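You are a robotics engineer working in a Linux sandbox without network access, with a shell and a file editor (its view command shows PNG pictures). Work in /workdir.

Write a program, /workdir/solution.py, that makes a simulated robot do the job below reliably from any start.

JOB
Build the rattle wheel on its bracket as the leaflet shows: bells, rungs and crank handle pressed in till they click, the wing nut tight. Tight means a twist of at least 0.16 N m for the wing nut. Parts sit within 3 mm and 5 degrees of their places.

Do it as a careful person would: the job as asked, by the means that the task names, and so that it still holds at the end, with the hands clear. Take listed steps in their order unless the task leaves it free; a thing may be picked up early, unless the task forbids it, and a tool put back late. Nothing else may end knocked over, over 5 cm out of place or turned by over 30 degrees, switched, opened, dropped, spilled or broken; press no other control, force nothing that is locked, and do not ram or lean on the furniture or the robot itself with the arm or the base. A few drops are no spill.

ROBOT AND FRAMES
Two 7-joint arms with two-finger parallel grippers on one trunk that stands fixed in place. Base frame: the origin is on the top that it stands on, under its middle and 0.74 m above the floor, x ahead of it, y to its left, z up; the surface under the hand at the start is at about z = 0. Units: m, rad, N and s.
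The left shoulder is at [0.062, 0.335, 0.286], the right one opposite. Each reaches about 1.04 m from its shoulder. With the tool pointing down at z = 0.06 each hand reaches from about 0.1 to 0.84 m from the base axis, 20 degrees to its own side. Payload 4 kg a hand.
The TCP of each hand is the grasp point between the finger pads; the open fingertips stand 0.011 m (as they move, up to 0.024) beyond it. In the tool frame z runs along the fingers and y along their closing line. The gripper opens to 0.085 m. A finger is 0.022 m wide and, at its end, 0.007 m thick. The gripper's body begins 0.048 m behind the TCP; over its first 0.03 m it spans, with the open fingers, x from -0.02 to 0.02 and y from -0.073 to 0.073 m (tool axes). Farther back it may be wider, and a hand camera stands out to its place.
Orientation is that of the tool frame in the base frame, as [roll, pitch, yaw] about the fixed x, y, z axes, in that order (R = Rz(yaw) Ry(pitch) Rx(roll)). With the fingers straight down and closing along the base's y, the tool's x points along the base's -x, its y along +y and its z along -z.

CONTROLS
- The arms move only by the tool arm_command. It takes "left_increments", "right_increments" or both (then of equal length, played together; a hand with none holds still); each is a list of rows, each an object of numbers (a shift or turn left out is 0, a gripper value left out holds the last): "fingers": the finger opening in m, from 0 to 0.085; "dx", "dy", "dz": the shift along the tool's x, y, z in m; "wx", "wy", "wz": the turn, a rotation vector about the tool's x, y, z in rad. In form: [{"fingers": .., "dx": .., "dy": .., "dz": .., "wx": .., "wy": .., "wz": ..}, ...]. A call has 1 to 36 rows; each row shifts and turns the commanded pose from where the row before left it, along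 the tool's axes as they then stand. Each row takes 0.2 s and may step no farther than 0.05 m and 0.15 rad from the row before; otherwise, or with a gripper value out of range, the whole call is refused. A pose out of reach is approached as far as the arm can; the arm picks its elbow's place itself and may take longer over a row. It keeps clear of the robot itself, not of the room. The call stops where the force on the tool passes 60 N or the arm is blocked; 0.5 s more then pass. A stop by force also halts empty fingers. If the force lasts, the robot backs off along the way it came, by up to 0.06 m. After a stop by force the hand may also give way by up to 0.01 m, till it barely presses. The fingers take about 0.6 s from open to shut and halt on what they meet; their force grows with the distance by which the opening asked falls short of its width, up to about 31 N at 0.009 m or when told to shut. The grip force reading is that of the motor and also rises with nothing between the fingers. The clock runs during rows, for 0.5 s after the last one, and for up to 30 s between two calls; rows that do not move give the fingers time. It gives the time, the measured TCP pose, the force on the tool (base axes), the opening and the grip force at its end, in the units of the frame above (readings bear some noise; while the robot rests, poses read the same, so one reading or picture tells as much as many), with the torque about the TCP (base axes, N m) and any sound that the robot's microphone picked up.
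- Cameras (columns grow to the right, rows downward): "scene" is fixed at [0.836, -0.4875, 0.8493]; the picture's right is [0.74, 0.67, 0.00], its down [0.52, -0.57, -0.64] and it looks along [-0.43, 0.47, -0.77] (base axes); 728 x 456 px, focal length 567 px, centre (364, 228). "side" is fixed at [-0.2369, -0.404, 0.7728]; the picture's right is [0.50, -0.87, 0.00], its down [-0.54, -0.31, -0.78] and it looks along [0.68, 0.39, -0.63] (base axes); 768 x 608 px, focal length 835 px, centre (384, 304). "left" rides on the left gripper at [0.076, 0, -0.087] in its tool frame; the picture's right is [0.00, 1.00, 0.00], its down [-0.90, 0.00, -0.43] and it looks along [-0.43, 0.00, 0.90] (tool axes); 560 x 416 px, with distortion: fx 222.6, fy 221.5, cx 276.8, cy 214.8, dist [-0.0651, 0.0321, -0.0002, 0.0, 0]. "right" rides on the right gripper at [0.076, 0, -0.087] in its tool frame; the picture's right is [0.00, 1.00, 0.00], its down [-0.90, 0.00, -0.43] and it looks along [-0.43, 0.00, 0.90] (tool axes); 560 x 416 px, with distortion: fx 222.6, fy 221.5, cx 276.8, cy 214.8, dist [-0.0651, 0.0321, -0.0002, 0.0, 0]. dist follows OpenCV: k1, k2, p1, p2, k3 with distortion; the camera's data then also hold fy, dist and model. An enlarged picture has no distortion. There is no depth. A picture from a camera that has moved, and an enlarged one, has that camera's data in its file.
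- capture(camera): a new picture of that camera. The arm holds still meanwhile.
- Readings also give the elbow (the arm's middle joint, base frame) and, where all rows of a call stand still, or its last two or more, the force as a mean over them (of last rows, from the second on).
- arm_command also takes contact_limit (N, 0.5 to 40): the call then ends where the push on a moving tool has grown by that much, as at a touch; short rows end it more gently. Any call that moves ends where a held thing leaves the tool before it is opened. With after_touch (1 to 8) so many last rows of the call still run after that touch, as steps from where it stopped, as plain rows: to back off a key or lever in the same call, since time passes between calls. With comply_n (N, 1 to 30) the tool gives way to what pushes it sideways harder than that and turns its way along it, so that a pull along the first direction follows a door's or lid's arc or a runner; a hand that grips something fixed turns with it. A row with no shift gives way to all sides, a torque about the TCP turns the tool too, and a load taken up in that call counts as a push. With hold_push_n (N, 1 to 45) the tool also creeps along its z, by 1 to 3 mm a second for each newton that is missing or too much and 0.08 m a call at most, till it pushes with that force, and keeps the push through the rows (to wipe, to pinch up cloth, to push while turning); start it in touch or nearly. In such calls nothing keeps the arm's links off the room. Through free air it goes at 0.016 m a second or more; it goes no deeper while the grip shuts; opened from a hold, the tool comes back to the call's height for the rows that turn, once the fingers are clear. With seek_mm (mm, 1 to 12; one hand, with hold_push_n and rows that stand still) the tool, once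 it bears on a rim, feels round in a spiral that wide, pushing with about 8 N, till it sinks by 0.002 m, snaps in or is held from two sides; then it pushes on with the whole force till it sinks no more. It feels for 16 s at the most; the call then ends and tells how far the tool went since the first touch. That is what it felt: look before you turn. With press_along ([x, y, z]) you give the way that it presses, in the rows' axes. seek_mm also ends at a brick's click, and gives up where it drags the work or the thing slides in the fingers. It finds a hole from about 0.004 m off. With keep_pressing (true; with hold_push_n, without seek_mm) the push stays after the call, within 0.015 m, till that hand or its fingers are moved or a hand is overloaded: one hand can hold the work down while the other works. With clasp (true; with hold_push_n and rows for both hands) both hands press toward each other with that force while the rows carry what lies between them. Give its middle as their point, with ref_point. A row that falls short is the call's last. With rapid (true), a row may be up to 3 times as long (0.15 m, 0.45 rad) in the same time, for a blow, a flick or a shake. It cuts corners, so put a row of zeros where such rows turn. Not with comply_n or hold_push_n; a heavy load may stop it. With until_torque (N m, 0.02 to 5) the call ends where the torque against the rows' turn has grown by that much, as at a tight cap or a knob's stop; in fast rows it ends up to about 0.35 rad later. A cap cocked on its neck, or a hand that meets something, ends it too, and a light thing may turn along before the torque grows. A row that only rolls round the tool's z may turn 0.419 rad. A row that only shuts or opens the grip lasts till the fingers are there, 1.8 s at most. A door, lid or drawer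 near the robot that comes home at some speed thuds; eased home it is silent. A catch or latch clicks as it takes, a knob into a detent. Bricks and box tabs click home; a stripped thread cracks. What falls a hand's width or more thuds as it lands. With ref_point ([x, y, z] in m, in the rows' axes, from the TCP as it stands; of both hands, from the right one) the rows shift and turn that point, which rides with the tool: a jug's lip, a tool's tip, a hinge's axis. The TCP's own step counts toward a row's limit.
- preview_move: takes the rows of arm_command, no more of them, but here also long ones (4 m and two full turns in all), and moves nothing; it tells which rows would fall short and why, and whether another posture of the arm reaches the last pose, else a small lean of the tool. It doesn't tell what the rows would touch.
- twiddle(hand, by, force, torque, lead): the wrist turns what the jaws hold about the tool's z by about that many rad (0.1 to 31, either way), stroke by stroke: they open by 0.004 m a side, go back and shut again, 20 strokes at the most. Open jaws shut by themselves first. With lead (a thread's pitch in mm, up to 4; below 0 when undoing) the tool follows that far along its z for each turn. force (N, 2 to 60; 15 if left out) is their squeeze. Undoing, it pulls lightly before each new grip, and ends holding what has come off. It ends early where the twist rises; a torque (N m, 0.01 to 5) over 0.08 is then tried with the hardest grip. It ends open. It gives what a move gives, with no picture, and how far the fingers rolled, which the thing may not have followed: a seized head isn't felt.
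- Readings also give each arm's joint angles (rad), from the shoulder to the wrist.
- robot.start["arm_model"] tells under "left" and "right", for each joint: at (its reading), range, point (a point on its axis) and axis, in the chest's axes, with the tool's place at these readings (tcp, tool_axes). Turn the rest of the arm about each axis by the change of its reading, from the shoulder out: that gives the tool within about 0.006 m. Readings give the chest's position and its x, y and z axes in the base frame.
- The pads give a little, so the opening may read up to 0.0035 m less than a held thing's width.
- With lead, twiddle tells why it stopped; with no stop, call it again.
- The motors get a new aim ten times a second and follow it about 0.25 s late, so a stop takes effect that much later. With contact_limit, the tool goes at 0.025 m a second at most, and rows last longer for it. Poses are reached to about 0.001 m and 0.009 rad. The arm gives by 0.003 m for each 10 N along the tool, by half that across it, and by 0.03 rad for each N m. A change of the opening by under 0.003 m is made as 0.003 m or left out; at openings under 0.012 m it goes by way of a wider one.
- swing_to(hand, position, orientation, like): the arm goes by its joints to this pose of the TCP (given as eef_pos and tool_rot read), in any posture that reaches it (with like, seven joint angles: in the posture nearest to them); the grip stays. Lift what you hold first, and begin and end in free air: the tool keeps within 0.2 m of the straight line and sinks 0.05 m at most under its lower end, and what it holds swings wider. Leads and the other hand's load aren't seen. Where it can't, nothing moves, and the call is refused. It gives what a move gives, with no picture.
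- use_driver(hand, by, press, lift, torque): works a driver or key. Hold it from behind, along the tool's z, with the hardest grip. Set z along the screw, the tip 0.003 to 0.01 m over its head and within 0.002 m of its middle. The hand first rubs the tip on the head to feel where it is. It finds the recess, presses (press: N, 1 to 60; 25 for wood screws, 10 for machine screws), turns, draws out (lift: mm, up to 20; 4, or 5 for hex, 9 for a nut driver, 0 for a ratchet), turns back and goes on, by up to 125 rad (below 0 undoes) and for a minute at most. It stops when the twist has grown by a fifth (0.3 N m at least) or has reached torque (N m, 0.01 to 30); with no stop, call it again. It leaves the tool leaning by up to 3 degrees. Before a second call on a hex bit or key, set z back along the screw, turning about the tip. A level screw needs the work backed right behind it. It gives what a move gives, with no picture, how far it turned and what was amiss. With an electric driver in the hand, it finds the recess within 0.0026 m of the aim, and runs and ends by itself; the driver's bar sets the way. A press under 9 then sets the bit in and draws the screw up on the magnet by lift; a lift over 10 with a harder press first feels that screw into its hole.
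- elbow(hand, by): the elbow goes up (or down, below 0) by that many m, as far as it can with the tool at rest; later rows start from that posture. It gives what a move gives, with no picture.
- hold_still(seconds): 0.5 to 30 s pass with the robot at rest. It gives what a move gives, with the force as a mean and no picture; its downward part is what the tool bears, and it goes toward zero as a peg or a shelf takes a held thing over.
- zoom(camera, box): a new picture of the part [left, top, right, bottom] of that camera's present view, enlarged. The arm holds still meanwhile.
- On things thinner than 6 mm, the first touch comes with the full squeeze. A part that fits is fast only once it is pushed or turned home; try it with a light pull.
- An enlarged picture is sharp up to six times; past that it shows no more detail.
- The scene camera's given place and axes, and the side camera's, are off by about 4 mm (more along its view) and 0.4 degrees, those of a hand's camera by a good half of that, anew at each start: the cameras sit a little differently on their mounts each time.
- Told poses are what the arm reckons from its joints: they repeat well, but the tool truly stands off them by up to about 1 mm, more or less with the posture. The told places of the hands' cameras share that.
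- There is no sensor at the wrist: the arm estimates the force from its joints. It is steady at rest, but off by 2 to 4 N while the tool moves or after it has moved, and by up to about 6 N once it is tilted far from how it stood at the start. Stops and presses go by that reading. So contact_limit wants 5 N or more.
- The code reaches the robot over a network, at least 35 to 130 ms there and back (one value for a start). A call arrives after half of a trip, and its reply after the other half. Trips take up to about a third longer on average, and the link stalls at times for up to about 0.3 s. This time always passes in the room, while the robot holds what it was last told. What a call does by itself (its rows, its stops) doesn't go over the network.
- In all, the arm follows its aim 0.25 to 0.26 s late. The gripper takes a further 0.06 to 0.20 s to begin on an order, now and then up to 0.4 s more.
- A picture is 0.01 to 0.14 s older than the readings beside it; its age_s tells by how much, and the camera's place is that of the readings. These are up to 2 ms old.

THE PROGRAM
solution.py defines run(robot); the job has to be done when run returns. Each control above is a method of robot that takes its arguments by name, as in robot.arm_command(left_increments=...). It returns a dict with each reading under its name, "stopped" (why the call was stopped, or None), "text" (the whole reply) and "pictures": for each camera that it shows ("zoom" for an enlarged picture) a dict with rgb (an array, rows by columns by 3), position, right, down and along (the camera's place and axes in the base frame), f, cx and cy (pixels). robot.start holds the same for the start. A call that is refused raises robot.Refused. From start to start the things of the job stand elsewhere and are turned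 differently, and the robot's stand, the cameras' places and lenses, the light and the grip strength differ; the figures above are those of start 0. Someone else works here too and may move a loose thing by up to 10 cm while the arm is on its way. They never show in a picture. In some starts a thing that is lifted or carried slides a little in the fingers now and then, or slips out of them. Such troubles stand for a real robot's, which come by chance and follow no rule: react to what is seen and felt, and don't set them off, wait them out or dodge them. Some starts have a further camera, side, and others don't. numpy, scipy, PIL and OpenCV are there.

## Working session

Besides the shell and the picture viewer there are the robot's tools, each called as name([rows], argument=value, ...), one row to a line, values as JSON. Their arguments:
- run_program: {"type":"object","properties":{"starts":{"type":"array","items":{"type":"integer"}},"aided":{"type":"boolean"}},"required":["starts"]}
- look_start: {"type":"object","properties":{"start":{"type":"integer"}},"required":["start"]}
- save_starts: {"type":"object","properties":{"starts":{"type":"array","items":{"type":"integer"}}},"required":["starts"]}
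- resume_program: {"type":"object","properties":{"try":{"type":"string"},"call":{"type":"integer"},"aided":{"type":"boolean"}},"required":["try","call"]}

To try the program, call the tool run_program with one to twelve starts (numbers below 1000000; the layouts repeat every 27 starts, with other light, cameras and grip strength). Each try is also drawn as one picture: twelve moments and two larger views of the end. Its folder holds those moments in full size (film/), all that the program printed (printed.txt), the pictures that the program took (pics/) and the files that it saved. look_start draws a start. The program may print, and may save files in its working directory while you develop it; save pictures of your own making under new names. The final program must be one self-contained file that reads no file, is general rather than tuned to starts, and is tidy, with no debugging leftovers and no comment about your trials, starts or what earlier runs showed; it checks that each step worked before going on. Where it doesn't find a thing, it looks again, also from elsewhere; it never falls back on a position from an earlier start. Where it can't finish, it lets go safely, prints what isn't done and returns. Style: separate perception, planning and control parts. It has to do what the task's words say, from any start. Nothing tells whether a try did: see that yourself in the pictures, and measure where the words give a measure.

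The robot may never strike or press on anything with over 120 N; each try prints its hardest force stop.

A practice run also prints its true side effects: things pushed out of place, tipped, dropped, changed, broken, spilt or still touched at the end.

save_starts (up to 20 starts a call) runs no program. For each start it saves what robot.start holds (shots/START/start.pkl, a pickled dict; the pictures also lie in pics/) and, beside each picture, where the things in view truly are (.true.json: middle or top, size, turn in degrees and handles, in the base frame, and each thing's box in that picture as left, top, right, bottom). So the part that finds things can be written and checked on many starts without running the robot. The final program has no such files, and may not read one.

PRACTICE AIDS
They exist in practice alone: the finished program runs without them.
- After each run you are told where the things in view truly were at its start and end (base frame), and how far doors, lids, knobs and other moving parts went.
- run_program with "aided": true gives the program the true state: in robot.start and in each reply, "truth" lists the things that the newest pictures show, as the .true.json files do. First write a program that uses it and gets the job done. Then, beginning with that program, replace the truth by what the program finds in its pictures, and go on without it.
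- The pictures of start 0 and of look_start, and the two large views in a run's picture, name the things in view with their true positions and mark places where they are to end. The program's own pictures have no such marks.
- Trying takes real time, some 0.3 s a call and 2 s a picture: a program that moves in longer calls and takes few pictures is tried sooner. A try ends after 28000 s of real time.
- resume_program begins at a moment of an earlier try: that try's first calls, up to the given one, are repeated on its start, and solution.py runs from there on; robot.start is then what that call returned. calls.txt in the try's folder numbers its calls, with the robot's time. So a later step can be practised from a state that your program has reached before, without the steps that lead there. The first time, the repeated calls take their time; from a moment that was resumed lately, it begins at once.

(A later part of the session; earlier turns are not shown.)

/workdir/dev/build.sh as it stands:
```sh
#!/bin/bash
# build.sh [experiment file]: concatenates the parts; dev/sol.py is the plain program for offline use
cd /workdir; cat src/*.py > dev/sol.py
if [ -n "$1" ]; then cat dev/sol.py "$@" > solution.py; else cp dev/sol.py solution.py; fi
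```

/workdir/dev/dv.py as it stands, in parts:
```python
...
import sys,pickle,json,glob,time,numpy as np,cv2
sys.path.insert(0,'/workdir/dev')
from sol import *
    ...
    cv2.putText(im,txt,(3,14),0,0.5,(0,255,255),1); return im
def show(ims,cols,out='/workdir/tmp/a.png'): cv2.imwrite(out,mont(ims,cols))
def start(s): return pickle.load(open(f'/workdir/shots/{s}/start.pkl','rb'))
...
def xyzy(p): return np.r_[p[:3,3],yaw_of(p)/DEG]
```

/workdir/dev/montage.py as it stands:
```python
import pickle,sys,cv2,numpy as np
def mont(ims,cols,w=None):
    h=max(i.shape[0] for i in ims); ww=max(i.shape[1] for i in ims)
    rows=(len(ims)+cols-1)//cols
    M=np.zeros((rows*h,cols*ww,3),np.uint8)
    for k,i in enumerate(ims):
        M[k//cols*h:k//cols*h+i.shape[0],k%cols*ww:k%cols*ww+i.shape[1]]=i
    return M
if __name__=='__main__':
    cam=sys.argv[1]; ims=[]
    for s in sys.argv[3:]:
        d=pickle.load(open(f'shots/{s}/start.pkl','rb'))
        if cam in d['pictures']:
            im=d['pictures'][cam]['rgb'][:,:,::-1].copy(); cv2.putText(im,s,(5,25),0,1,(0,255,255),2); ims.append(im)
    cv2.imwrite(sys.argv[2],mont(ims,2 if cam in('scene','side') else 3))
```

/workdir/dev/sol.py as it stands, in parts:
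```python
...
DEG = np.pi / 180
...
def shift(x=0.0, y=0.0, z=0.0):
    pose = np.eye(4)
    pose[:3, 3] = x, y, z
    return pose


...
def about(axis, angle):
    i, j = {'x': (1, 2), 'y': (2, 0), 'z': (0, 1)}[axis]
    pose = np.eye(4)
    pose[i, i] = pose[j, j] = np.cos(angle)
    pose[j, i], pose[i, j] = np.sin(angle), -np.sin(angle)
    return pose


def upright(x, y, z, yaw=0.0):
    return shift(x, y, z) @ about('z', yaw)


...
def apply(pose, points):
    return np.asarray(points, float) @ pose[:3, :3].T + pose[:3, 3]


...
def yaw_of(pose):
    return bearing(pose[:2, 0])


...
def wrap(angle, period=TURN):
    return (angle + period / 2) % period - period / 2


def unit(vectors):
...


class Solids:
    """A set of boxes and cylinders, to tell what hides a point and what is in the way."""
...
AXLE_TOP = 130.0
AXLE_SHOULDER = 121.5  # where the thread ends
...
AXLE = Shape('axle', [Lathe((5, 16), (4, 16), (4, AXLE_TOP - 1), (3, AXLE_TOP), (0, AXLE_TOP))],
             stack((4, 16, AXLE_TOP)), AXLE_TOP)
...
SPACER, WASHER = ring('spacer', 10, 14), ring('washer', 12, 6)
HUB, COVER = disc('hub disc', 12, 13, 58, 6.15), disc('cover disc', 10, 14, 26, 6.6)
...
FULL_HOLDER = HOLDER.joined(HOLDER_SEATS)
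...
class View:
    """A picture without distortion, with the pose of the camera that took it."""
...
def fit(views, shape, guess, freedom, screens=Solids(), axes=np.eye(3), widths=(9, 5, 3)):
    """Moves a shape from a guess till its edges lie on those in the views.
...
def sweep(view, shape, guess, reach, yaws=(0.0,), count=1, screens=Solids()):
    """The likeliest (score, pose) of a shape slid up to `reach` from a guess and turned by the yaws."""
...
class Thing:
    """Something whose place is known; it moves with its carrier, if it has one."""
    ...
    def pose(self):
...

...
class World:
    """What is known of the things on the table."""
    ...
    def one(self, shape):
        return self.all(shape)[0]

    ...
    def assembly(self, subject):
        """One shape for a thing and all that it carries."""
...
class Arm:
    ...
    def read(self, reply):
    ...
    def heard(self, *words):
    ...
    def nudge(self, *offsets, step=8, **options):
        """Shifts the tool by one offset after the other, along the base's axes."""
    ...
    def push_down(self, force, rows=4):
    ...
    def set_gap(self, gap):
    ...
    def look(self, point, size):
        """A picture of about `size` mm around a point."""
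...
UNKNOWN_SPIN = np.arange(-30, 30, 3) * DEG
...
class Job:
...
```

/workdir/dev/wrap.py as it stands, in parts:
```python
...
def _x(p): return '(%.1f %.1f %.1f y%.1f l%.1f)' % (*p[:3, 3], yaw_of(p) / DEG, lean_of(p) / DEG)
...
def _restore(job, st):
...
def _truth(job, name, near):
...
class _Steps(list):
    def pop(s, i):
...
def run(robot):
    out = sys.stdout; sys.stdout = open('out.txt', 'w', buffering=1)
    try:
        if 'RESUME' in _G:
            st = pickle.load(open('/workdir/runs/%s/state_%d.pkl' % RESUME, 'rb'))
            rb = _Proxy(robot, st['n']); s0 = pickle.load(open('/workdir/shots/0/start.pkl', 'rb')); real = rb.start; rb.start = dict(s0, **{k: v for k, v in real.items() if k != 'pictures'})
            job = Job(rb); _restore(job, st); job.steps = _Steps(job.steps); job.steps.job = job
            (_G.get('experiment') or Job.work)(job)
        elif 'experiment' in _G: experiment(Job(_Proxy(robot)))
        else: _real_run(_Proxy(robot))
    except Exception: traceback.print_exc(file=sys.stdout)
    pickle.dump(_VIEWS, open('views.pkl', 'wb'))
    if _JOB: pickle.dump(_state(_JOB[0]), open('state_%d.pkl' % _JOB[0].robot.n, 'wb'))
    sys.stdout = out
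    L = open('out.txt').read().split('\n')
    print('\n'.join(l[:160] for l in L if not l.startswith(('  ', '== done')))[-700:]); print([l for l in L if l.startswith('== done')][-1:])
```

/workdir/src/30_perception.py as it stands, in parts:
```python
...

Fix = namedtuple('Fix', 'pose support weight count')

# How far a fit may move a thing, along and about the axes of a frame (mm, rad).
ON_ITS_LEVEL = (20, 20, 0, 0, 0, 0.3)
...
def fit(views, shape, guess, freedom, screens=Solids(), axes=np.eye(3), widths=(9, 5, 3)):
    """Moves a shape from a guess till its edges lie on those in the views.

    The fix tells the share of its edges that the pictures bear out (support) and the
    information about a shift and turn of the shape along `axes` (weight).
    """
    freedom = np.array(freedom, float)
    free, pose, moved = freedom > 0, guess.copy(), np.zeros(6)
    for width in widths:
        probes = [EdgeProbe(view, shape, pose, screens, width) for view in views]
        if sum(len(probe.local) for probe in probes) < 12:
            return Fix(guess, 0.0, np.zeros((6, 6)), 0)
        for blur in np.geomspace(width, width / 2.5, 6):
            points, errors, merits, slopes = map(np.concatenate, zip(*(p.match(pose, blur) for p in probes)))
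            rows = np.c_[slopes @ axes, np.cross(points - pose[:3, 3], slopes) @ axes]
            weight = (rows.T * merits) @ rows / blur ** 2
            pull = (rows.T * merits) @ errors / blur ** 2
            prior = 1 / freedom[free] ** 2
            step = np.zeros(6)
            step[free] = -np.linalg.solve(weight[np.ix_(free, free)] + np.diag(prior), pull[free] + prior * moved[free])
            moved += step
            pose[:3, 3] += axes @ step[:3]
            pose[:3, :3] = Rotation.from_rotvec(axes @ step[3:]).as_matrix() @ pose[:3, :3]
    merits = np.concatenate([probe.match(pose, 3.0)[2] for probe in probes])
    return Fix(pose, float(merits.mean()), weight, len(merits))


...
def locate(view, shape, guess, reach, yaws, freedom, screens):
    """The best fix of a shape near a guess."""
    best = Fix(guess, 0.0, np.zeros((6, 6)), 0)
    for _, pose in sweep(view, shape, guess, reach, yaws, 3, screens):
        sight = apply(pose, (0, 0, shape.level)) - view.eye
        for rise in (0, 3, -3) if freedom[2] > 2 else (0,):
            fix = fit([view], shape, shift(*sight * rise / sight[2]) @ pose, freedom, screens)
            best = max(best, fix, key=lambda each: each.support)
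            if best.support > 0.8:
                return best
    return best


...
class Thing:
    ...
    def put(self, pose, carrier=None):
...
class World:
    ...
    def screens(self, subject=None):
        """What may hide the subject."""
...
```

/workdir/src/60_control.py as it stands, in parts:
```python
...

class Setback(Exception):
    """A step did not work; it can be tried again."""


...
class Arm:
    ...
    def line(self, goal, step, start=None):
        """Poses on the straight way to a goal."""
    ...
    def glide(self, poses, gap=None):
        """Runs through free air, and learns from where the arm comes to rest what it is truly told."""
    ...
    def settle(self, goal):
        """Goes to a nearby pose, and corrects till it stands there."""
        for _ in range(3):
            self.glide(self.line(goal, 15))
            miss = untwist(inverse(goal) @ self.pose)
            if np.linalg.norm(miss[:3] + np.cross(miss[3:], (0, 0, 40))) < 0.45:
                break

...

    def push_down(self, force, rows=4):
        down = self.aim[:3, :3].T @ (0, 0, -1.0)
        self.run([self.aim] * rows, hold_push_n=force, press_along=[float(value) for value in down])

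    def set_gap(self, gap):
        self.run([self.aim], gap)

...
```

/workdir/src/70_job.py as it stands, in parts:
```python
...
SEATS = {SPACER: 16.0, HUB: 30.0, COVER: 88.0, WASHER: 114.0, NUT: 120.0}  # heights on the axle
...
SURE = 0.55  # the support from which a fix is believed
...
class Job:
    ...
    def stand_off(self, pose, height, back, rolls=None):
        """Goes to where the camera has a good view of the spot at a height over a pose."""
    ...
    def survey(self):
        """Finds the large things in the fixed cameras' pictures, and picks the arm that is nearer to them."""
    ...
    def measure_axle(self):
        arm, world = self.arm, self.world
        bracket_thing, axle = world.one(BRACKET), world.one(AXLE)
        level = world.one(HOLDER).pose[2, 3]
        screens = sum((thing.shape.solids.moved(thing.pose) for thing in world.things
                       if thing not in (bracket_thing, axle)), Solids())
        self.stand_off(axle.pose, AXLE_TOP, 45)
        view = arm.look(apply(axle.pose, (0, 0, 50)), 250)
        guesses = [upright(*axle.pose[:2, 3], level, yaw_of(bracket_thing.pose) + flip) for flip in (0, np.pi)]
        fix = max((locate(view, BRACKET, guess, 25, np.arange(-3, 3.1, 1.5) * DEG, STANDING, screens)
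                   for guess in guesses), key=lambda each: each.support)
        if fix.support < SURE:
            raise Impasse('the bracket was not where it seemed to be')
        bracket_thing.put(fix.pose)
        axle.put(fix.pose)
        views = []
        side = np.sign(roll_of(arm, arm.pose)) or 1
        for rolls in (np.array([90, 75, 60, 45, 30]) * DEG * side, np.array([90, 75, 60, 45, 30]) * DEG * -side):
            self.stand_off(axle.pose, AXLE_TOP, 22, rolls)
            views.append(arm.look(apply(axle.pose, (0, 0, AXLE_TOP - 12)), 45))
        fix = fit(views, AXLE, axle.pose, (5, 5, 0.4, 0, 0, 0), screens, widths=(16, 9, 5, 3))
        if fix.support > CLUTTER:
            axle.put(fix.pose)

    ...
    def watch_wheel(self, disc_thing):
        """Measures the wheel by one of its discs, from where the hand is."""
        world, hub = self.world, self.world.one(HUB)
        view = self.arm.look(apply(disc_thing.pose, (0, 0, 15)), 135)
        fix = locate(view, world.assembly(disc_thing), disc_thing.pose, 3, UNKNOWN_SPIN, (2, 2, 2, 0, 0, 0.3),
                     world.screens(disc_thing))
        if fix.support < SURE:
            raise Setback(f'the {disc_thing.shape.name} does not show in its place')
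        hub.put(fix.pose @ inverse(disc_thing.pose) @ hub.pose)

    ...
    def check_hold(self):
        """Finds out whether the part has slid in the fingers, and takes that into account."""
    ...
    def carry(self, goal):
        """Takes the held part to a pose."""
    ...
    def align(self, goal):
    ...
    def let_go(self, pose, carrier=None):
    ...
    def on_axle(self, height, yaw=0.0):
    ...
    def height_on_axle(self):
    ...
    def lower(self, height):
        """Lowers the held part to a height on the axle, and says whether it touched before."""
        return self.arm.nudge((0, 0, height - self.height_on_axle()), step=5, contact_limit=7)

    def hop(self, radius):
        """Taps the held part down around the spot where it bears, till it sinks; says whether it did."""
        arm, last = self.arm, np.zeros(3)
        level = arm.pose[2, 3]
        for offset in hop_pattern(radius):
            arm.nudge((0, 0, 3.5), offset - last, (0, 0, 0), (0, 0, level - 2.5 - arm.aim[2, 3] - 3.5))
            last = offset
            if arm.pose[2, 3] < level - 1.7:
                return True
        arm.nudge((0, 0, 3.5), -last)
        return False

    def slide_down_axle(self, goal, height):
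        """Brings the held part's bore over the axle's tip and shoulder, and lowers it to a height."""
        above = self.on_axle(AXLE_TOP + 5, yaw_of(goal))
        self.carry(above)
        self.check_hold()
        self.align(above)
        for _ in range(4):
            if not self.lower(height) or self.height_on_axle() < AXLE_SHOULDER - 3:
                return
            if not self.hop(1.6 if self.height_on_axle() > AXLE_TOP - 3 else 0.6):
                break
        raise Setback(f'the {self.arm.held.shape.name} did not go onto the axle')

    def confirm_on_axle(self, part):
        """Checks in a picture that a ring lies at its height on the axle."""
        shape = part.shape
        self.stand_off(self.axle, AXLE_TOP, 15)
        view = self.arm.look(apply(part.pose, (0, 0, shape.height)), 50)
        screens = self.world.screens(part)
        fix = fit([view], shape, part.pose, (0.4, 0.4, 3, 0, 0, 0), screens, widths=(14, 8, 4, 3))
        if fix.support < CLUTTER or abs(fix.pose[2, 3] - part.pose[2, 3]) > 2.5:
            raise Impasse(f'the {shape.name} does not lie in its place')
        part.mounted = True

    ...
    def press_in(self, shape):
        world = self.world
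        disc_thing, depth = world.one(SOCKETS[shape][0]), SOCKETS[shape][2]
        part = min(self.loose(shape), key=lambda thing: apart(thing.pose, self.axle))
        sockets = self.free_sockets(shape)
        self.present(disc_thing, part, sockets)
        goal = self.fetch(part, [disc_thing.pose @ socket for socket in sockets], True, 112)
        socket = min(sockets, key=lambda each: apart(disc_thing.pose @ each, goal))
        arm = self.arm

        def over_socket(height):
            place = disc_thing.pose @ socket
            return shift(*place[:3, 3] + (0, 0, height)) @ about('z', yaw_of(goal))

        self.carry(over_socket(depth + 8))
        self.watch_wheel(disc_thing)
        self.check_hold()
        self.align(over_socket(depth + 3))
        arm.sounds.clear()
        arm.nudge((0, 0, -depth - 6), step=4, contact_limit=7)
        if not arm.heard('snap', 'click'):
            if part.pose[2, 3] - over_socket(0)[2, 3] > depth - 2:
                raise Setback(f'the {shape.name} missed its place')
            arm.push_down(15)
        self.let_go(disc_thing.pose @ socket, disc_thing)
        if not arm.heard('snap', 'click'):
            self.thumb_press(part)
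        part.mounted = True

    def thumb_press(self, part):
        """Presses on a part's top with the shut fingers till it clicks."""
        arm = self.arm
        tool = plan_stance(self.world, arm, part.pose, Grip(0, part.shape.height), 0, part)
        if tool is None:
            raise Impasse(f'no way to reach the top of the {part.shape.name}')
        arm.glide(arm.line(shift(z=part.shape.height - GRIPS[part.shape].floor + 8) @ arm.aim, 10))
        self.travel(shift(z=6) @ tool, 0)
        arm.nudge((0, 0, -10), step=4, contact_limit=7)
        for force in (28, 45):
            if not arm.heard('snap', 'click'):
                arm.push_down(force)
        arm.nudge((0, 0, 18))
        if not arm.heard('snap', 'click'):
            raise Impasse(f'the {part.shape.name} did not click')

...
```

View /workdir/runs/011_start4/film.png

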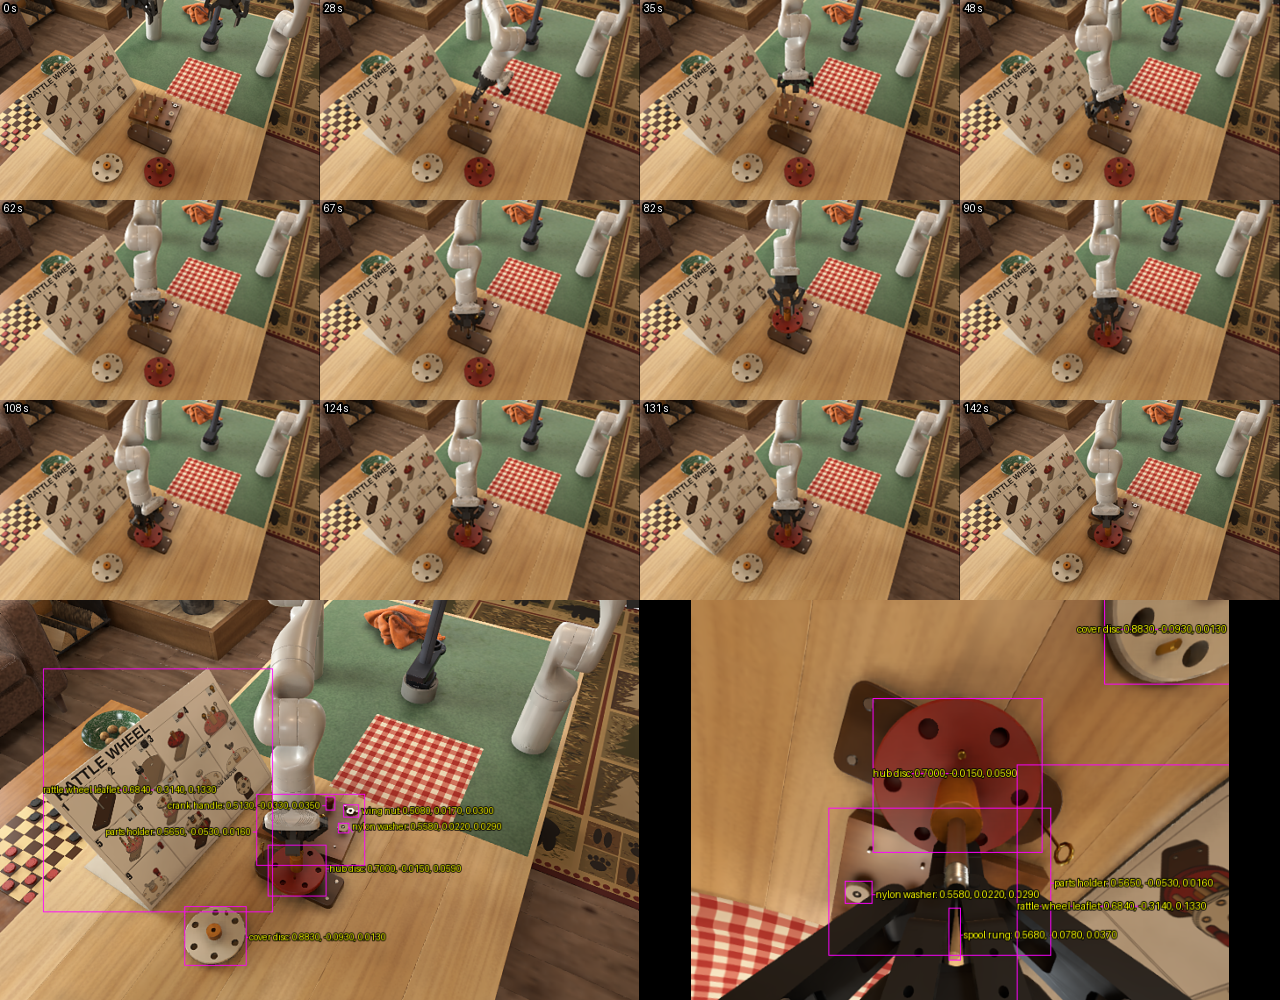

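```bash
cd /workdir && python - <<'E'
import re
s=open('dev/wrap.py').read()
s=s.replace("""            job = Job(rb); _restore(job, st); job.steps = _Steps(job.steps); job.steps.job = job
""","""            job = Job(rb); _restore(job, st); job.steps = _Steps(job.steps); job.steps.job = job
            if 'AT' in _G:
                rb.n = AT
                for a in job.arms: a.read(real); a.aim = a.pose; a.aim_is_sure = False
            for t in job.world.things:
                if isinstance(t.carrier, Arm): t.carrier.held = t
""")
open('dev/wrap.py','w').write(s)
E
cat > dev/e1.py <<'E'

RESUME=('011_start4',78); AT=72
def experiment(job):
    arm=job.arm
    arm.set_gap(0)
    arm.nudge((0,0,6),step=1,contact_limit=6)
    r=job.robot.hold_still(seconds=0.5); print(r['text'])
    v=arm.look(apply(job.world.one(HUB).pose,(0,0,15)),135)
    print([t for t in job.robot.truth if 'bell' in t['name'] or 'hub' in t['name']])
    arm.nudge((0,0,-12),step=1,contact_limit=6)
    for f in (5,10,15,20,25): arm.push_down(f,rows=5)
    v=arm.look(apply(job.world.one(HUB).pose,(0,0,15)),135)
    print([t for t in job.robot.truth if 'bell' in t['name'] or 'hub' in t['name']])
E
dev/build.sh dev/e1.py dev/wrap.py
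```

```text
(no output)
```

resume_program(try="011_start4", call=72, aided=true)

```text
start 4: the program ran to its end; ended at 145 s after 11 calls; force stops 0; side effects: rr back is still touched; rr bell1 is still touched; picture: runs/012_start4/film.png
truly, at the start (base frame, m): axle spacer middle [0.608, 0.027, 0.027], turned 96.0 degrees; hub disc middle [0.808, 0.091, 0.029], turned -88.0 degrees; cover disc middle [0.883, -0.093, 0.013], turned 153.0 degrees; nylon washer middle [0.558, 0.022, 0.029], turned 96.0 degrees; spool rung middle [0.617, -0.073, 0.037], turned 96.0 degrees; spool rung middle [0.622, -0.123, 0.037], turned 96.0 degrees; spool rung middle [0.568, -0.078, 0.037], turned 96.0 degrees; spool rung middle [0.572, -0.127, 0.037], turned 96.0 degrees; spool rung middle [0.518, -0.083, 0.037], turned 96.0 degrees; spool rung middle [0.523, -0.132, 0.037], turned 96.0 degrees; brass bell middle [0.612, -0.023, 0.034], turned 96.0 degrees; brass bell middle [0.563, -0.028, 0.034], turned 96.0 degrees; crank handle middle [0.513, -0.033, 0.035], turned 96.0 degrees; wing nut middle [0.508, 0.017, 0.03], turned -94.0 degrees; rattle wheel leaflet middle [0.684, -0.314, 0.133], turned 175.0 degrees; parts holder middle [0.565, -0.053, 0.016], turned -174.0 degrees
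truly, at the end (base frame, m): axle spacer middle [0.7, -0.014, 0.023], turned 65.0 degrees; hub disc middle [0.7, -0.015, 0.059], turned -3.0 degrees; cover disc middle [0.883, -0.093, 0.013], turned 153.0 degrees; nylon washer middle [0.558, 0.022, 0.029], turned 96.0 degrees; spool rung middle [0.617, -0.073, 0.037], turned 96.0 degrees; spool rung middle [0.622, -0.123, 0.037], turned 96.0 degrees; spool rung middle [0.568, -0.078, 0.037], turned 96.0 degrees; spool rung middle [0.572, -0.127, 0.037], turned 96.0 degrees; spool rung middle [0.518, -0.083, 0.037], turned 96.0 degrees; spool rung middle [0.523, -0.132, 0.037], turned 96.0 degrees; brass bell middle [0.678, -0.026, 0.056], turned 133.0 degrees; brass bell middle [0.563, -0.028, 0.034], turned 96.0 degrees; crank handle middle [0.513, -0.033, 0.035], turned 96.0 degrees; wing nut middle [0.508, 0.017, 0.03], turned -94.0 degrees; parts holder middle [0.565, -0.053, 0.016], turned -174.0 degrees; rattle wheel leaflet middle [0.684, -0.314, 0.133], turned 175.0 degrees
0.183, 0.478]
right_ft_force: [4.2, -0.1, 2.9]
right_mean force: [4.19, -0.14, 2.89]
right_torque: [0.19, 0.64, 0.22]
right_finger_gap: 0.0192
right_grip_force: 36.7
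right_joint angles: [0.438, 0.976, -0.033, 1.052, 0.028, 0.93, 0.01]
right_elbow: [0.3779, -0.187, 0.522]
chest position: [-0.0001, 0.0002, 0.2859]
chest axes: [[1.0, 0.0, 0.0], [0.0, 1.0, 0.0], [0.0, 0.0, 1.0]]
[{'name': 'hub disc', 'centre': [0.7, -0.015, 0.059], 'size': [0.116, 0.116, 0.058], 'yaw': -4.0, 'tilt': 0, 'foot_top_z': [0.03, 0.088]}, {'name': 'brass bell'
[{'name': 'hub disc', 'centre': [0.7, -0.015, 0.059], 'size': [0.116, 0.116, 0.058], 'yaw': -3.0, 'tilt': 1, 'foot_top_z': [0.029, 0.09]}, {'name': 'brass bell'

[]
```

```bash
cd /workdir && cut -c1-700 runs/012_start4/out.txt | grep -v '^left_\|^right_\|^chest'; ls runs/012_start4/pics
```

```text
  #73 132s r (675.9 -26.8 79.1 h27 t10.5) n1  F[4.1, 0.4, 3.2] Tz0.16 g19.2 q3 -0.03 q7 0.01  
  #74 134s r (675.9 -26.9 79.1 h27 t10.5) n7 contact=6 F[4.1, -0.2, 2.9] Tz0.22 g19.2 q3 -0.03 q7 0.01 stopped in row 2 (right hand): the force on the tool changed by as much as was asked; the commanded pose now l 
  #75 135s r hold_still (675.9 -26.9 79.0 h27 t10.5) n0 seconds=0.5 F[4.2, -0.1, 2.9] Tz0.22 g19.2 q3 -0.03 q7 0.01  
clock: 134.7
[{'name': 'hub disc', 'centre': [0.7, -0.015, 0.059], 'size': [0.116, 0.116, 0.058], 'yaw': -4.0, 'tilt': 0, 'foot_top_z': [0.03, 0.088]}, {'name': 'brass bell', 'centre': [0.677, -0.026, 0.057], 'size': [0.02, 0.02, 0.028], 'yaw': 133.0, 'tilt': 0, 'foot_top_z': [0.043, 0.071]}, {'name': 'brass bell', 'centre': [0.563, -0.028, 0.034], 'size': [0.02, 0.02, 0.028], 'yaw': 96.0, 'tilt': 0, 'foot_top_z': [0.02, 0.048]}]
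  #77 137s r (676.0 -27.4 79.0 h27 t10.5) n13 contact=6 F[4.3, 0.5, 2.9] Tz0.16 g19.2 q3 -0.03 q7 0.01 stopped in row 6 (right hand): the force on the tool changed by as much as was asked; the commanded pose now l 
  #78 138s r (676.5 -27.1 79.1 h27 t10.3) n5 hold_pu=5 F[0.6, 0.9, 4.9] Tz0.16 g19.2 q3 -0.04 q7 0.02  
  #79 140s r (676.3 -27.2 78.8 h27 t10.4) n5 hold_pu=10 F[-2.0, -0.4, 10.2] Tz0.16 g19.2 q3 -0.04 q7 0.02  
  #80 141s r (676.3 -27.2 78.4 h27 t10.5) n5 hold_pu=15 F[-3.8, -1.2, 15.1] Tz0.15 g19.2 q3 -0.04 q7 0.02  
  #81 143s r (677.4 -26.8 77.3 h27 t10.8) n5 hold_pu=20 F[-3.7, -1.3, 20.0] Tz0.16 g19.2 q3 -0.04 q7 0.02  
  #82 145s r (678.6 -26.3 74.0 h27 t11.1) n5 hold_pu=25 F[-4.4, -2.7, 22.0] Tz0.15 g19.2 q3 -0.04 q7 0.02  
[{'name': 'hub disc', 'centre': [0.7, -0.015, 0.059], 'size': [0.116, 0.116, 0.058], 'yaw': -3.0, 'tilt': 1, 'foot_top_z': [0.029, 0.09]}, {'name': 'brass bell', 'centre': [0.678, -0.026, 0.056], 'size': [0.02, 0.02, 0.028], 'yaw': 133.0, 'tilt': 6, 'foot_top_z': [0.041, 0.072]}, {'name': 'brass bell', 'centre': [0.563, -0.028, 0.034], 'size': [0.02, 0.02, 0.028], 'yaw': 96.0, 'tilt': 0, 'foot_top_z': [0.02, 0.048]}]
093_zoom.json
093_zoom.png
101_zoom.json
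101_zoom.png
```

```bash
cd /workdir && cat > dev/e1.py <<'E'

RESUME=('011_start4',78); AT=75
def experiment(job):
    arm=job.arm
    p0=arm.pose[:3,3].copy(); total=np.zeros(3)
    for k in range(14):
        d=p0-arm.pose[:3,3]; d[2]=0
        out=unit((p0-arm.shoulder)*(1,1,0))
        step=d*1.0+np.array([0,0,-3.0])-out*0.5
        total+=step
        arm.nudge(step,(0,0,0)); print('      total',total)
        if arm.heard('snap') or arm.force[2]>50: break
    v=arm.look(apply(job.world.one(HUB).pose,(0,0,15)),135)
    print([t for t in job.robot.truth if 'bell' in t['name'] or 'hub' in t['name']])
    for k in range(4): arm.nudge(-total/4)
E
dev/build.sh dev/e1.py dev/wrap.py; sed -i "s/print('\\\\n'.join(l\[:160\] for l in L if not l.startswith(('  ', '== done')))\[-700:\])/print('\\\\n'.join(l[:160] for l in L if not l.startswith(('  ', '== done')))[-300:])/" dev/wrap.py; tail -2 dev/wrap.py
```

```text
    L = open('out.txt').read().split('\n')
    print('\n'.join(l[:160] for l in L if not l.startswith(('  ', '== done')))[-300:]); print([l for l in L if l.startswith('== done')][-1:])
```

resume_program(try="011_start4", call=75, aided=true)

```text
start 4: the program ran to its end; ended at 147 s after 10 calls; force stops 0; side effects: none; picture: runs/013_start4/film.png
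truly, at the start (base frame, m): axle spacer middle [0.608, 0.027, 0.027], turned 96.0 degrees; hub disc middle [0.808, 0.091, 0.029], turned -88.0 degrees; cover disc middle [0.883, -0.093, 0.013], turned 153.0 degrees; nylon washer middle [0.558, 0.022, 0.029], turned 96.0 degrees; spool rung middle [0.617, -0.073, 0.037], turned 96.0 degrees; spool rung middle [0.622, -0.123, 0.037], turned 96.0 degrees; spool rung middle [0.568, -0.078, 0.037], turned 96.0 degrees; spool rung middle [0.572, -0.127, 0.037], turned 96.0 degrees; spool rung middle [0.518, -0.083, 0.037], turned 96.0 degrees; spool rung middle [0.523, -0.132, 0.037], turned 96.0 degrees; brass bell middle [0.612, -0.023, 0.034], turned 96.0 degrees; brass bell middle [0.563, -0.028, 0.034], turned 96.0 degrees; crank handle middle [0.513, -0.033, 0.035], turned 96.0 degrees; wing nut middle [0.508, 0.017, 0.03], turned -94.0 degrees; rattle wheel leaflet middle [0.684, -0.314, 0.133], turned 175.0 degrees; parts holder middle [0.565, -0.053, 0.016], turned -174.0 degrees
truly, at the end (base frame, m): hub disc middle [0.701, -0.015, 0.059], turned -9.0 degrees; cover disc middle [0.883, -0.093, 0.013], turned 153.0 degrees; nylon washer middle [0.558, 0.022, 0.029], turned 96.0 degrees; spool rung middle [0.617, -0.073, 0.037], turned 96.0 degrees; spool rung middle [0.622, -0.123, 0.037], turned 96.0 degrees; spool rung middle [0.568, -0.078, 0.037], turned 96.0 degrees; spool rung middle [0.572, -0.127, 0.037], turned 96.0 degrees; spool rung middle [0.518, -0.083, 0.037], turned 96.0 degrees; spool rung middle [0.523, -0.132, 0.037], turned 96.0 degrees; brass bell middle [0.676, -0.024, 0.056], turned 130.0 degrees; brass bell middle [0.563, -0.028, 0.034], turned 96.0 degrees; crank handle middle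 [0.513, -0.033, 0.035], turned 96.0 degrees; wing nut middle [0.508, 0.017, 0.03], turned -94.0 degrees; parts holder middle [0.565, -0.053, 0.016], turned -174.0 degrees; rattle wheel leaflet middle [0.684, -0.314, 0.133], turned 175.0 degrees; checked napkin middle [0.29, 0.08, 0.001], its own corners [[0.438, 0.23, 0.002], [0.14, 0.23, 0.0], [0.14, -0.07, 0.0], [0.44, -0.07, 0.0]], 100% lying open
[{'name': 'hub disc', 'centre': [0.7, -0.015, 0.059], 'size': [0.116, 0.116, 0.058], 'yaw': -9.0, 'tilt': 1, 'foot_top_z': [0.029, 0.09]}, {'name': 'brass bell'

[]
```

```bash
cd /workdir && cut -c1-500 runs/013_start4/out.txt
```

```text
  #76 139s r (675.7 -27.5 94.8 h26 t0.4) n2  F[0.9, 1.0, 6.6] Tz0.20 g0.0 q3 -0.02 q7 -0.01  
      total [-0.45 -0.22 -3.  ]
  #77 140s r (676.1 -27.2 94.8 h26 t0.4) n2  F[-1.3, 0.3, 10.8] Tz0.19 g0.0 q3 -0.02 q7 -0.01  
      total [-0.5  -0.34 -6.  ]
  #78 141s r (676.0 -27.3 94.3 h26 t0.4) n2  F[-0.1, 1.5, 14.2] Tz0.18 g0.0 q3 -0.02 q7 -0.01  
      total [-0.94 -0.77 -9.  ]
  #79 142s r (676.7 -27.9 93.9 h26 t0.4) n2  F[-1.3, 0.2, 17.3] Tz0.21 g0.0 q3 -0.02 q7 -0.00  
      total [ -1.29  -1.09 -12.  ]
  #80 143s r (675.8 -27.7 93.2 h26 t0.5) n2  F[-2.2, -1.0, 19.6] Tz0.13 g0.0 q3 -0.02 q7 -0.01  ['heard: snap']
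      total [ -2.34  -0.81 -15.  ]
[{'name': 'hub disc', 'centre': [0.7, -0.015, 0.059], 'size': [0.116, 0.116, 0.058], 'yaw': -9.0, 'tilt': 1, 'foot_top_z': [0.029, 0.09]}, {'name': 'brass bell', 'centre': [0.676, -0.024, 0.056], 'size': [0.02, 0.02, 0.028], 'yaw': 129.0, 'tilt': 1, 'foot_top_z': [0.042, 0.07]}, {'name': 'brass bell', 'centre': [0.563, -0.028, 0.034], 'size': [0.02, 0.02, 0.028], 'yaw': 96.0, 'tilt': 0, 'foot_top_z': [0.02, 0.048]}]
  #82 144s r (675.8 -27.7 93.3 h26 t0.4) n1  F[-1.3, 0.2, 15.8] Tz0.15 g0.0 q3 -0.02 q7 -0.01  
  #83 145s r (675.8 -27.6 93.4 h26 t0.3) n1  F[-0.7, 0.1, 10.8] Tz0.15 g0.0 q3 -0.02 q7 -0.01  
  #84 146s r (675.8 -27.4 93.5 h26 t-0.3) n1  F[0.0, 0.0, 7.7] Tz0.15 g0.0 q3 -0.02 q7 -0.01  
  #85 147s r (676.0 -27.6 94.1 h26 t-0.4) n1  F[1.7, 0.9, 3.1] Tz0.14 g0.0 q3 -0.02 q7 -0.01  
```

```bash
cd /workdir && ls runs/011_start2/pics | head -8; cat > dev/v.py <<'E'
"v.py run cols scale id... : pictures of a run with the fits drawn"
import sys,pickle,glob,cv2,numpy as np
sys.path.insert(0,'/workdir/dev')
from montage import mont
def load(run):
    V={}
    for v in pickle.load(open(f'/workdir/runs/{run}/views.pkl','rb')): V.setdefault(v['id'],[]).append(v)
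    F=[f for f in sorted(glob.glob(f'/workdir/runs/{run}/pics/*.png')) if not f.split('/')[-1].startswith('000')]
    return V,F
if __name__=='__main__':
    run=sys.argv[1]; V,F=load(run); ims=[]; sc=float(sys.argv[3])
    for a in sys.argv[4:]:
        i=int(a.rstrip('n')); im=cv2.imread(F[i-1]); im=cv2.resize(im,None,fx=sc,fy=sc,interpolation=cv2.INTER_AREA)
        if not a.endswith('n'):
            for k,f in enumerate(sum([v['fits'] for v in V.get(i,[])],[])[-3:]):
                for u in f['pts']: cv2.circle(im,tuple(np.round(((u+.5)*sc-.5)*16).astype(int).tolist()),14,[(0,255,0),(255,255,0),(255,0,255)][k%3],-1,cv2.LINE_AA,4)
        cv2.putText(im,str(i),(3,14),0,0.5,(0,255,255),1); ims.append(im)
    cv2.imwrite('/workdir/tmp/a.png',mont(ims,int(sys.argv[2])))
E
python dev/v.py 011_start2 3 0.6 45 41 46 44 43 23
```

```text
000_left.json
000_left.png
000_right.json
000_right.png
000_scene.json
000_scene.png
000_side.json
000_side.png
```

View /workdir/tmp/a.png

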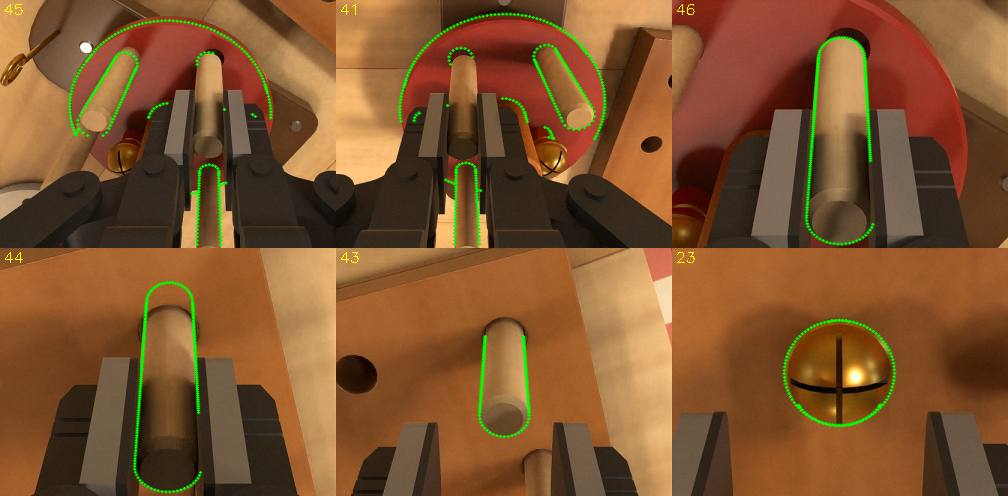

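```bash
cd /workdir && dev/build.sh && cat >> dev/dv.py <<'E'
import sol as _sol, v as _v
_cache={}
def rview(run,i):
    if run not in _cache: _cache[run]=_v.load(run)
    V,F=_cache[run]; d=V[i][0]; s=Solids(d['screens'])
    w=View(dict(rgb=cv2.imread(F[i-1])[:,:,::-1],f=d['f'],cx=d['cx'],cy=d['cy']),d['camera'],s); w.fits=d['fits']; return w
def shape_named(n): return next(v for v in vars(_sol).values() if isinstance(v,Shape) and v.name==n and v is not FULL_HOLDER)
class _A: pass
def rworld(run,call):
    st=pickle.load(open(f'/workdir/runs/{run}/state_{call}.pkl','rb')); w=World(); arms={}
    for d in st['arms']: a=_A(); a.__dict__.update(d); arms[d['side']]=a
    w.things=[Thing(shape_named(n),np.eye(4)) for n,_,_ in st['things']]
    for t,(_,c,d) in zip(w.things,st['things']): t.__dict__.update(d); t.carrier=None if c is None else (arms[c] if isinstance(c,str) else w.things[c])
    w.arms=[arms[d['side']] for d in st['arms']]
    return w
E
cat > dev/t7.py <<'E'
from dv import *
w=rworld('011_start2',163); v=rview('011_start2',45); hub=w.one(HUB); f=v.fits[0]
scr=Solids(f['screens']); sh=w.assembly(hub); ax=w.one(AXLE).pose
print(xyzy(f['guess']))
for s,p in sweep(v,sh,f['guess'],3,UNKNOWN_SPIN,3,scr): print(s,xyzy(p))
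for y in range(140,166,3):
    t=time.time(); r=fit([v],sh,upright(*ax[:2,3],30,y*DEG),(1,1,1,0,0,.3),scr); print(y,xyzy(r.pose),'%.2f %.2fs'%(r.support,time.time()-t))
E
cd dev && python t7.py
```

```text
[400.74  15.35  30.2  152.68]
0.4510171711444855 [398.    13.64  30.2  152.68]
140 [400.71  14.11  30.11 139.61] 0.47 0.07s
143 [400.63  14.19  29.96 143.87] 0.50 0.06s
146 [400.6   14.24  29.87 145.43] 0.54 0.06s
149 [400.67  14.31  30.15 151.41] 0.86 0.06s
152 [400.67  14.31  30.15 151.41] 0.86 0.06s
155 [400.67  14.31  30.14 151.41] 0.85 0.07s
158 [400.71  14.15  30.11 157.86] 0.53 0.06s
161 [400.69  14.16  30.09 160.81] 0.57 0.06s
164 [400.7   14.18  30.13 162.3 ] 0.55 0.06s
```

```bash
cd /workdir && python - <<'E'
s=open('src/60_control.py').read()
s=s.replace("""            if np.linalg.norm(miss[:3] + np.cross(miss[3:], (0, 0, 40))) < 0.45:
                break""","""            if np.linalg.norm((miss[:3] + np.cross(miss[3:], (0, 0, 40)))[:2]) < 0.7:
                break""").replace("for _ in range(3):\n            self.glide(self.line(goal, 15))","for _ in range(2):\n            self.glide(self.line(goal, 15))")
a=s.index("    def push_down("); b=s.index("    def set_gap(")
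s=s[:a]+'''    def press(self, force, travel):
        """Pushes down till it clicks, the force is reached or the tool has sunk by `travel`, and eases off.

        Under load the arm creeps outward, so it goes in steps and steers back to keep the push straight.
        """
        start, before, unloaded = self.pose[:3, 3], self.aim, self.force
        inward, level = unit((self.shoulder - start) * (1, 1, 0)), np.array([1.0, 1.0, 0.0])
        for _ in range(20):
            if self.heard(*CLICKS) or self.force[2] > force - 1 or start[2] - self.pose[2, 3] > travel:
                break
            drift = (self.pose[:3, 3] - start - 0.1 * (self.force - unloaded)) * level
            step = np.clip((force - self.force[2]) / 2.5, 1.5, 4.0)
            self.nudge(step * (0.16 * inward - (0, 0, 1)) - 0.8 * drift, (0, 0, 0))
        self.run(self.line(shift(z=self.pose[2, 3] - start[2]) @ before, 6))

'''+s[b:]
s=s.replace('''class Setback(Exception):''','''CLICKS = ('snap', 'click')


class Setback(Exception):''')
open('src/60_control.py','w').write(s)

s=open('src/70_job.py').read()
a=s.index("        fix = locate(view, world.assembly(disc_thing)"); b=s.index("        if fix.support < SURE:\n            raise Setback(f'the {disc_thing.shape.name} does not show")
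s=s[:a]+'''        shape, screens = world.assembly(disc_thing), world.screens(disc_thing)
        guess, fix = self.on_axle(SEATS[disc_thing.shape], yaw_of(disc_thing.pose)), NO_FIX
        for turn in sorted(np.arange(-30, 31, 5) * DEG, key=abs):
            if fix.support < 0.8:
                other = fit([view], shape, guess @ about('z', turn), (1, 1, 2, 0, 0, 0.3), screens)
                fix = other if other.support > fix.support + 0.02 else fix
'''+s[b:]
a=s.index("    def slide_down_axle("); b=s.index("    def confirm_on_axle(")
s=s[:a]+'''    def scrub(self, scale):
        """Rubs the held part to and fro over the rim that it bears on, till it sinks; says whether it did."""
        arm, last = self.arm, np.zeros(3)
        level = arm.pose[2, 3]
        arm.nudge((0, 0, -4.5))
        for index, aside in enumerate((0, 0, 0.5, -0.5, 0.5, -0.5, 1, -1, 1, -1, 0.25, -0.25)):
            ends = apply(about('z', (index // 2) * 67 * DEG + (index % 2) * 90 * DEG), [(-2, aside, 0), (2, aside, 0)])
            arm.nudge(scale * ends[0] - last, scale * (ends[1] - ends[0]), -scale * ends[1], step=1.3 * scale)
            if arm.pose[2, 3] < level - 2.2:
                return True
        arm.nudge((0, 0, 7))
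        return False

    def slide_down_axle(self, goal, height):
        """Brings the held part's bore over the axle's tip and shoulder, and lowers it to a height."""
        above = self.on_axle(AXLE_TOP + 5, yaw_of(goal))
        self.carry(above)
        self.check_hold()
        self.align(above)
        for _ in range(4):
            if not self.lower(height) or self.height_on_axle() < AXLE_SHOULDER - 3:
                return
            if not self.scrub(2.0 if self.height_on_axle() > AXLE_TOP - 3 else 1.0):
                break
        raise Setback(f'the {self.arm.held.shape.name} did not go onto the axle')

'''+s[b:]
s=s.replace("""        arm.nudge((0, 0, -depth - 6), step=4, contact_limit=7)
        if not arm.heard('snap', 'click'):
            if part.pose[2, 3] - over_socket(0)[2, 3] > depth - 2:
                raise Setback(f'the {shape.name} missed its place')
            arm.push_down(15)
        self.let_go(disc_thing.pose @ socket, disc_thing)
        if not arm.heard('snap', 'click'):""","""        for _ in range(2):
            arm.nudge((0, 0, over_socket(-2)[2, 3] - part.pose[2, 3]), step=4, contact_limit=8)
            if arm.heard(*CLICKS) or part.pose[2, 3] < over_socket(depth - 3)[2, 3]:
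                break
            if not self.hop(2.0):
                raise Setback(f'the {shape.name} missed its place')
        arm.press(16, 3)
        self.let_go(disc_thing.pose @ socket, disc_thing)
        if not arm.heard(*CLICKS):""")
s=s.replace("""        arm.nudge((0, 0, -10), step=4, contact_limit=7)
        for force in (28, 45):
            if not arm.heard('snap', 'click'):
                arm.push_down(force)
        arm.nudge((0, 0, 18))
        if not arm.heard('snap', 'click'):""","""        arm.nudge((0, 0, -10), step=4, contact_limit=8)
        arm.press(52, 6)
        arm.glide(arm.line(shift(z=8) @ arm.aim, 8))
        if not arm.heard(*CLICKS):""")
s=s.replace("arm.nudge((0, 0, 3.5), offset - last, (0, 0, 0), (0, 0, level - 2.5 - arm.aim[2, 3] - 3.5))","arm.nudge((0, 0, level + 2 - arm.aim[2, 3]), offset - last, (0, 0, 0), (0, 0, -6))").replace("if arm.pose[2, 3] < level - 1.7:","if arm.pose[2, 3] < level - 2.2:").replace("arm.nudge((0, 0, 3.5), -last)","arm.nudge((0, 0, 7), -last)")
s=s.replace("step=5, contact_limit=7)","step=5, contact_limit=8)")
open('src/70_job.py','w').write(s)
s=open('src/30_perception.py').read()
s=s.replace("Fix = namedtuple('Fix', 'pose support weight count')\n","Fix = namedtuple('Fix', 'pose support weight count')\nNO_FIX = Fix(np.eye(4), 0.0, np.zeros((6, 6)), 0)\n")
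s=s.replace("return Fix(guess, 0.0, np.zeros((6, 6)), 0)","return NO_FIX._replace(pose=guess)").replace("best = Fix(guess, 0.0, np.zeros((6, 6)), 0)","best = NO_FIX._replace(pose=guess)")
open('src/30_perception.py','w').write(s)
E
cat > dev/e2.py <<'E'

def experiment(job):
    job.survey()
    while job.steps:
        try: job.steps[0][1]()
        except Slipped as e:
            arm=job.arm; part=arm.held; at=part.pose; arm.held=None; part.put(at)
            print('SLIP',e,_x(at),'sounds',arm.sounds)
            job.robot.hold_still(seconds=1.5)
            job.stand_off(upright(*at[:2,3],0),20,170)
            arm.look(np.r_[at[:2,3],0],900); _truth(job,part.shape.name,at); job.robot.capture(camera='scene')
            print('      all',[(t['centre'],t['yaw'],t['tilt']) for t in job.robot.truth if part.shape.name in t['name']])
            job.world.things.remove(part)
            if part.shape in (HUB,COVER,SPACER): return
        job.steps.pop(0)
E
dev/build.sh dev/e2.py dev/wrap.py
```

```text
(no output)
```

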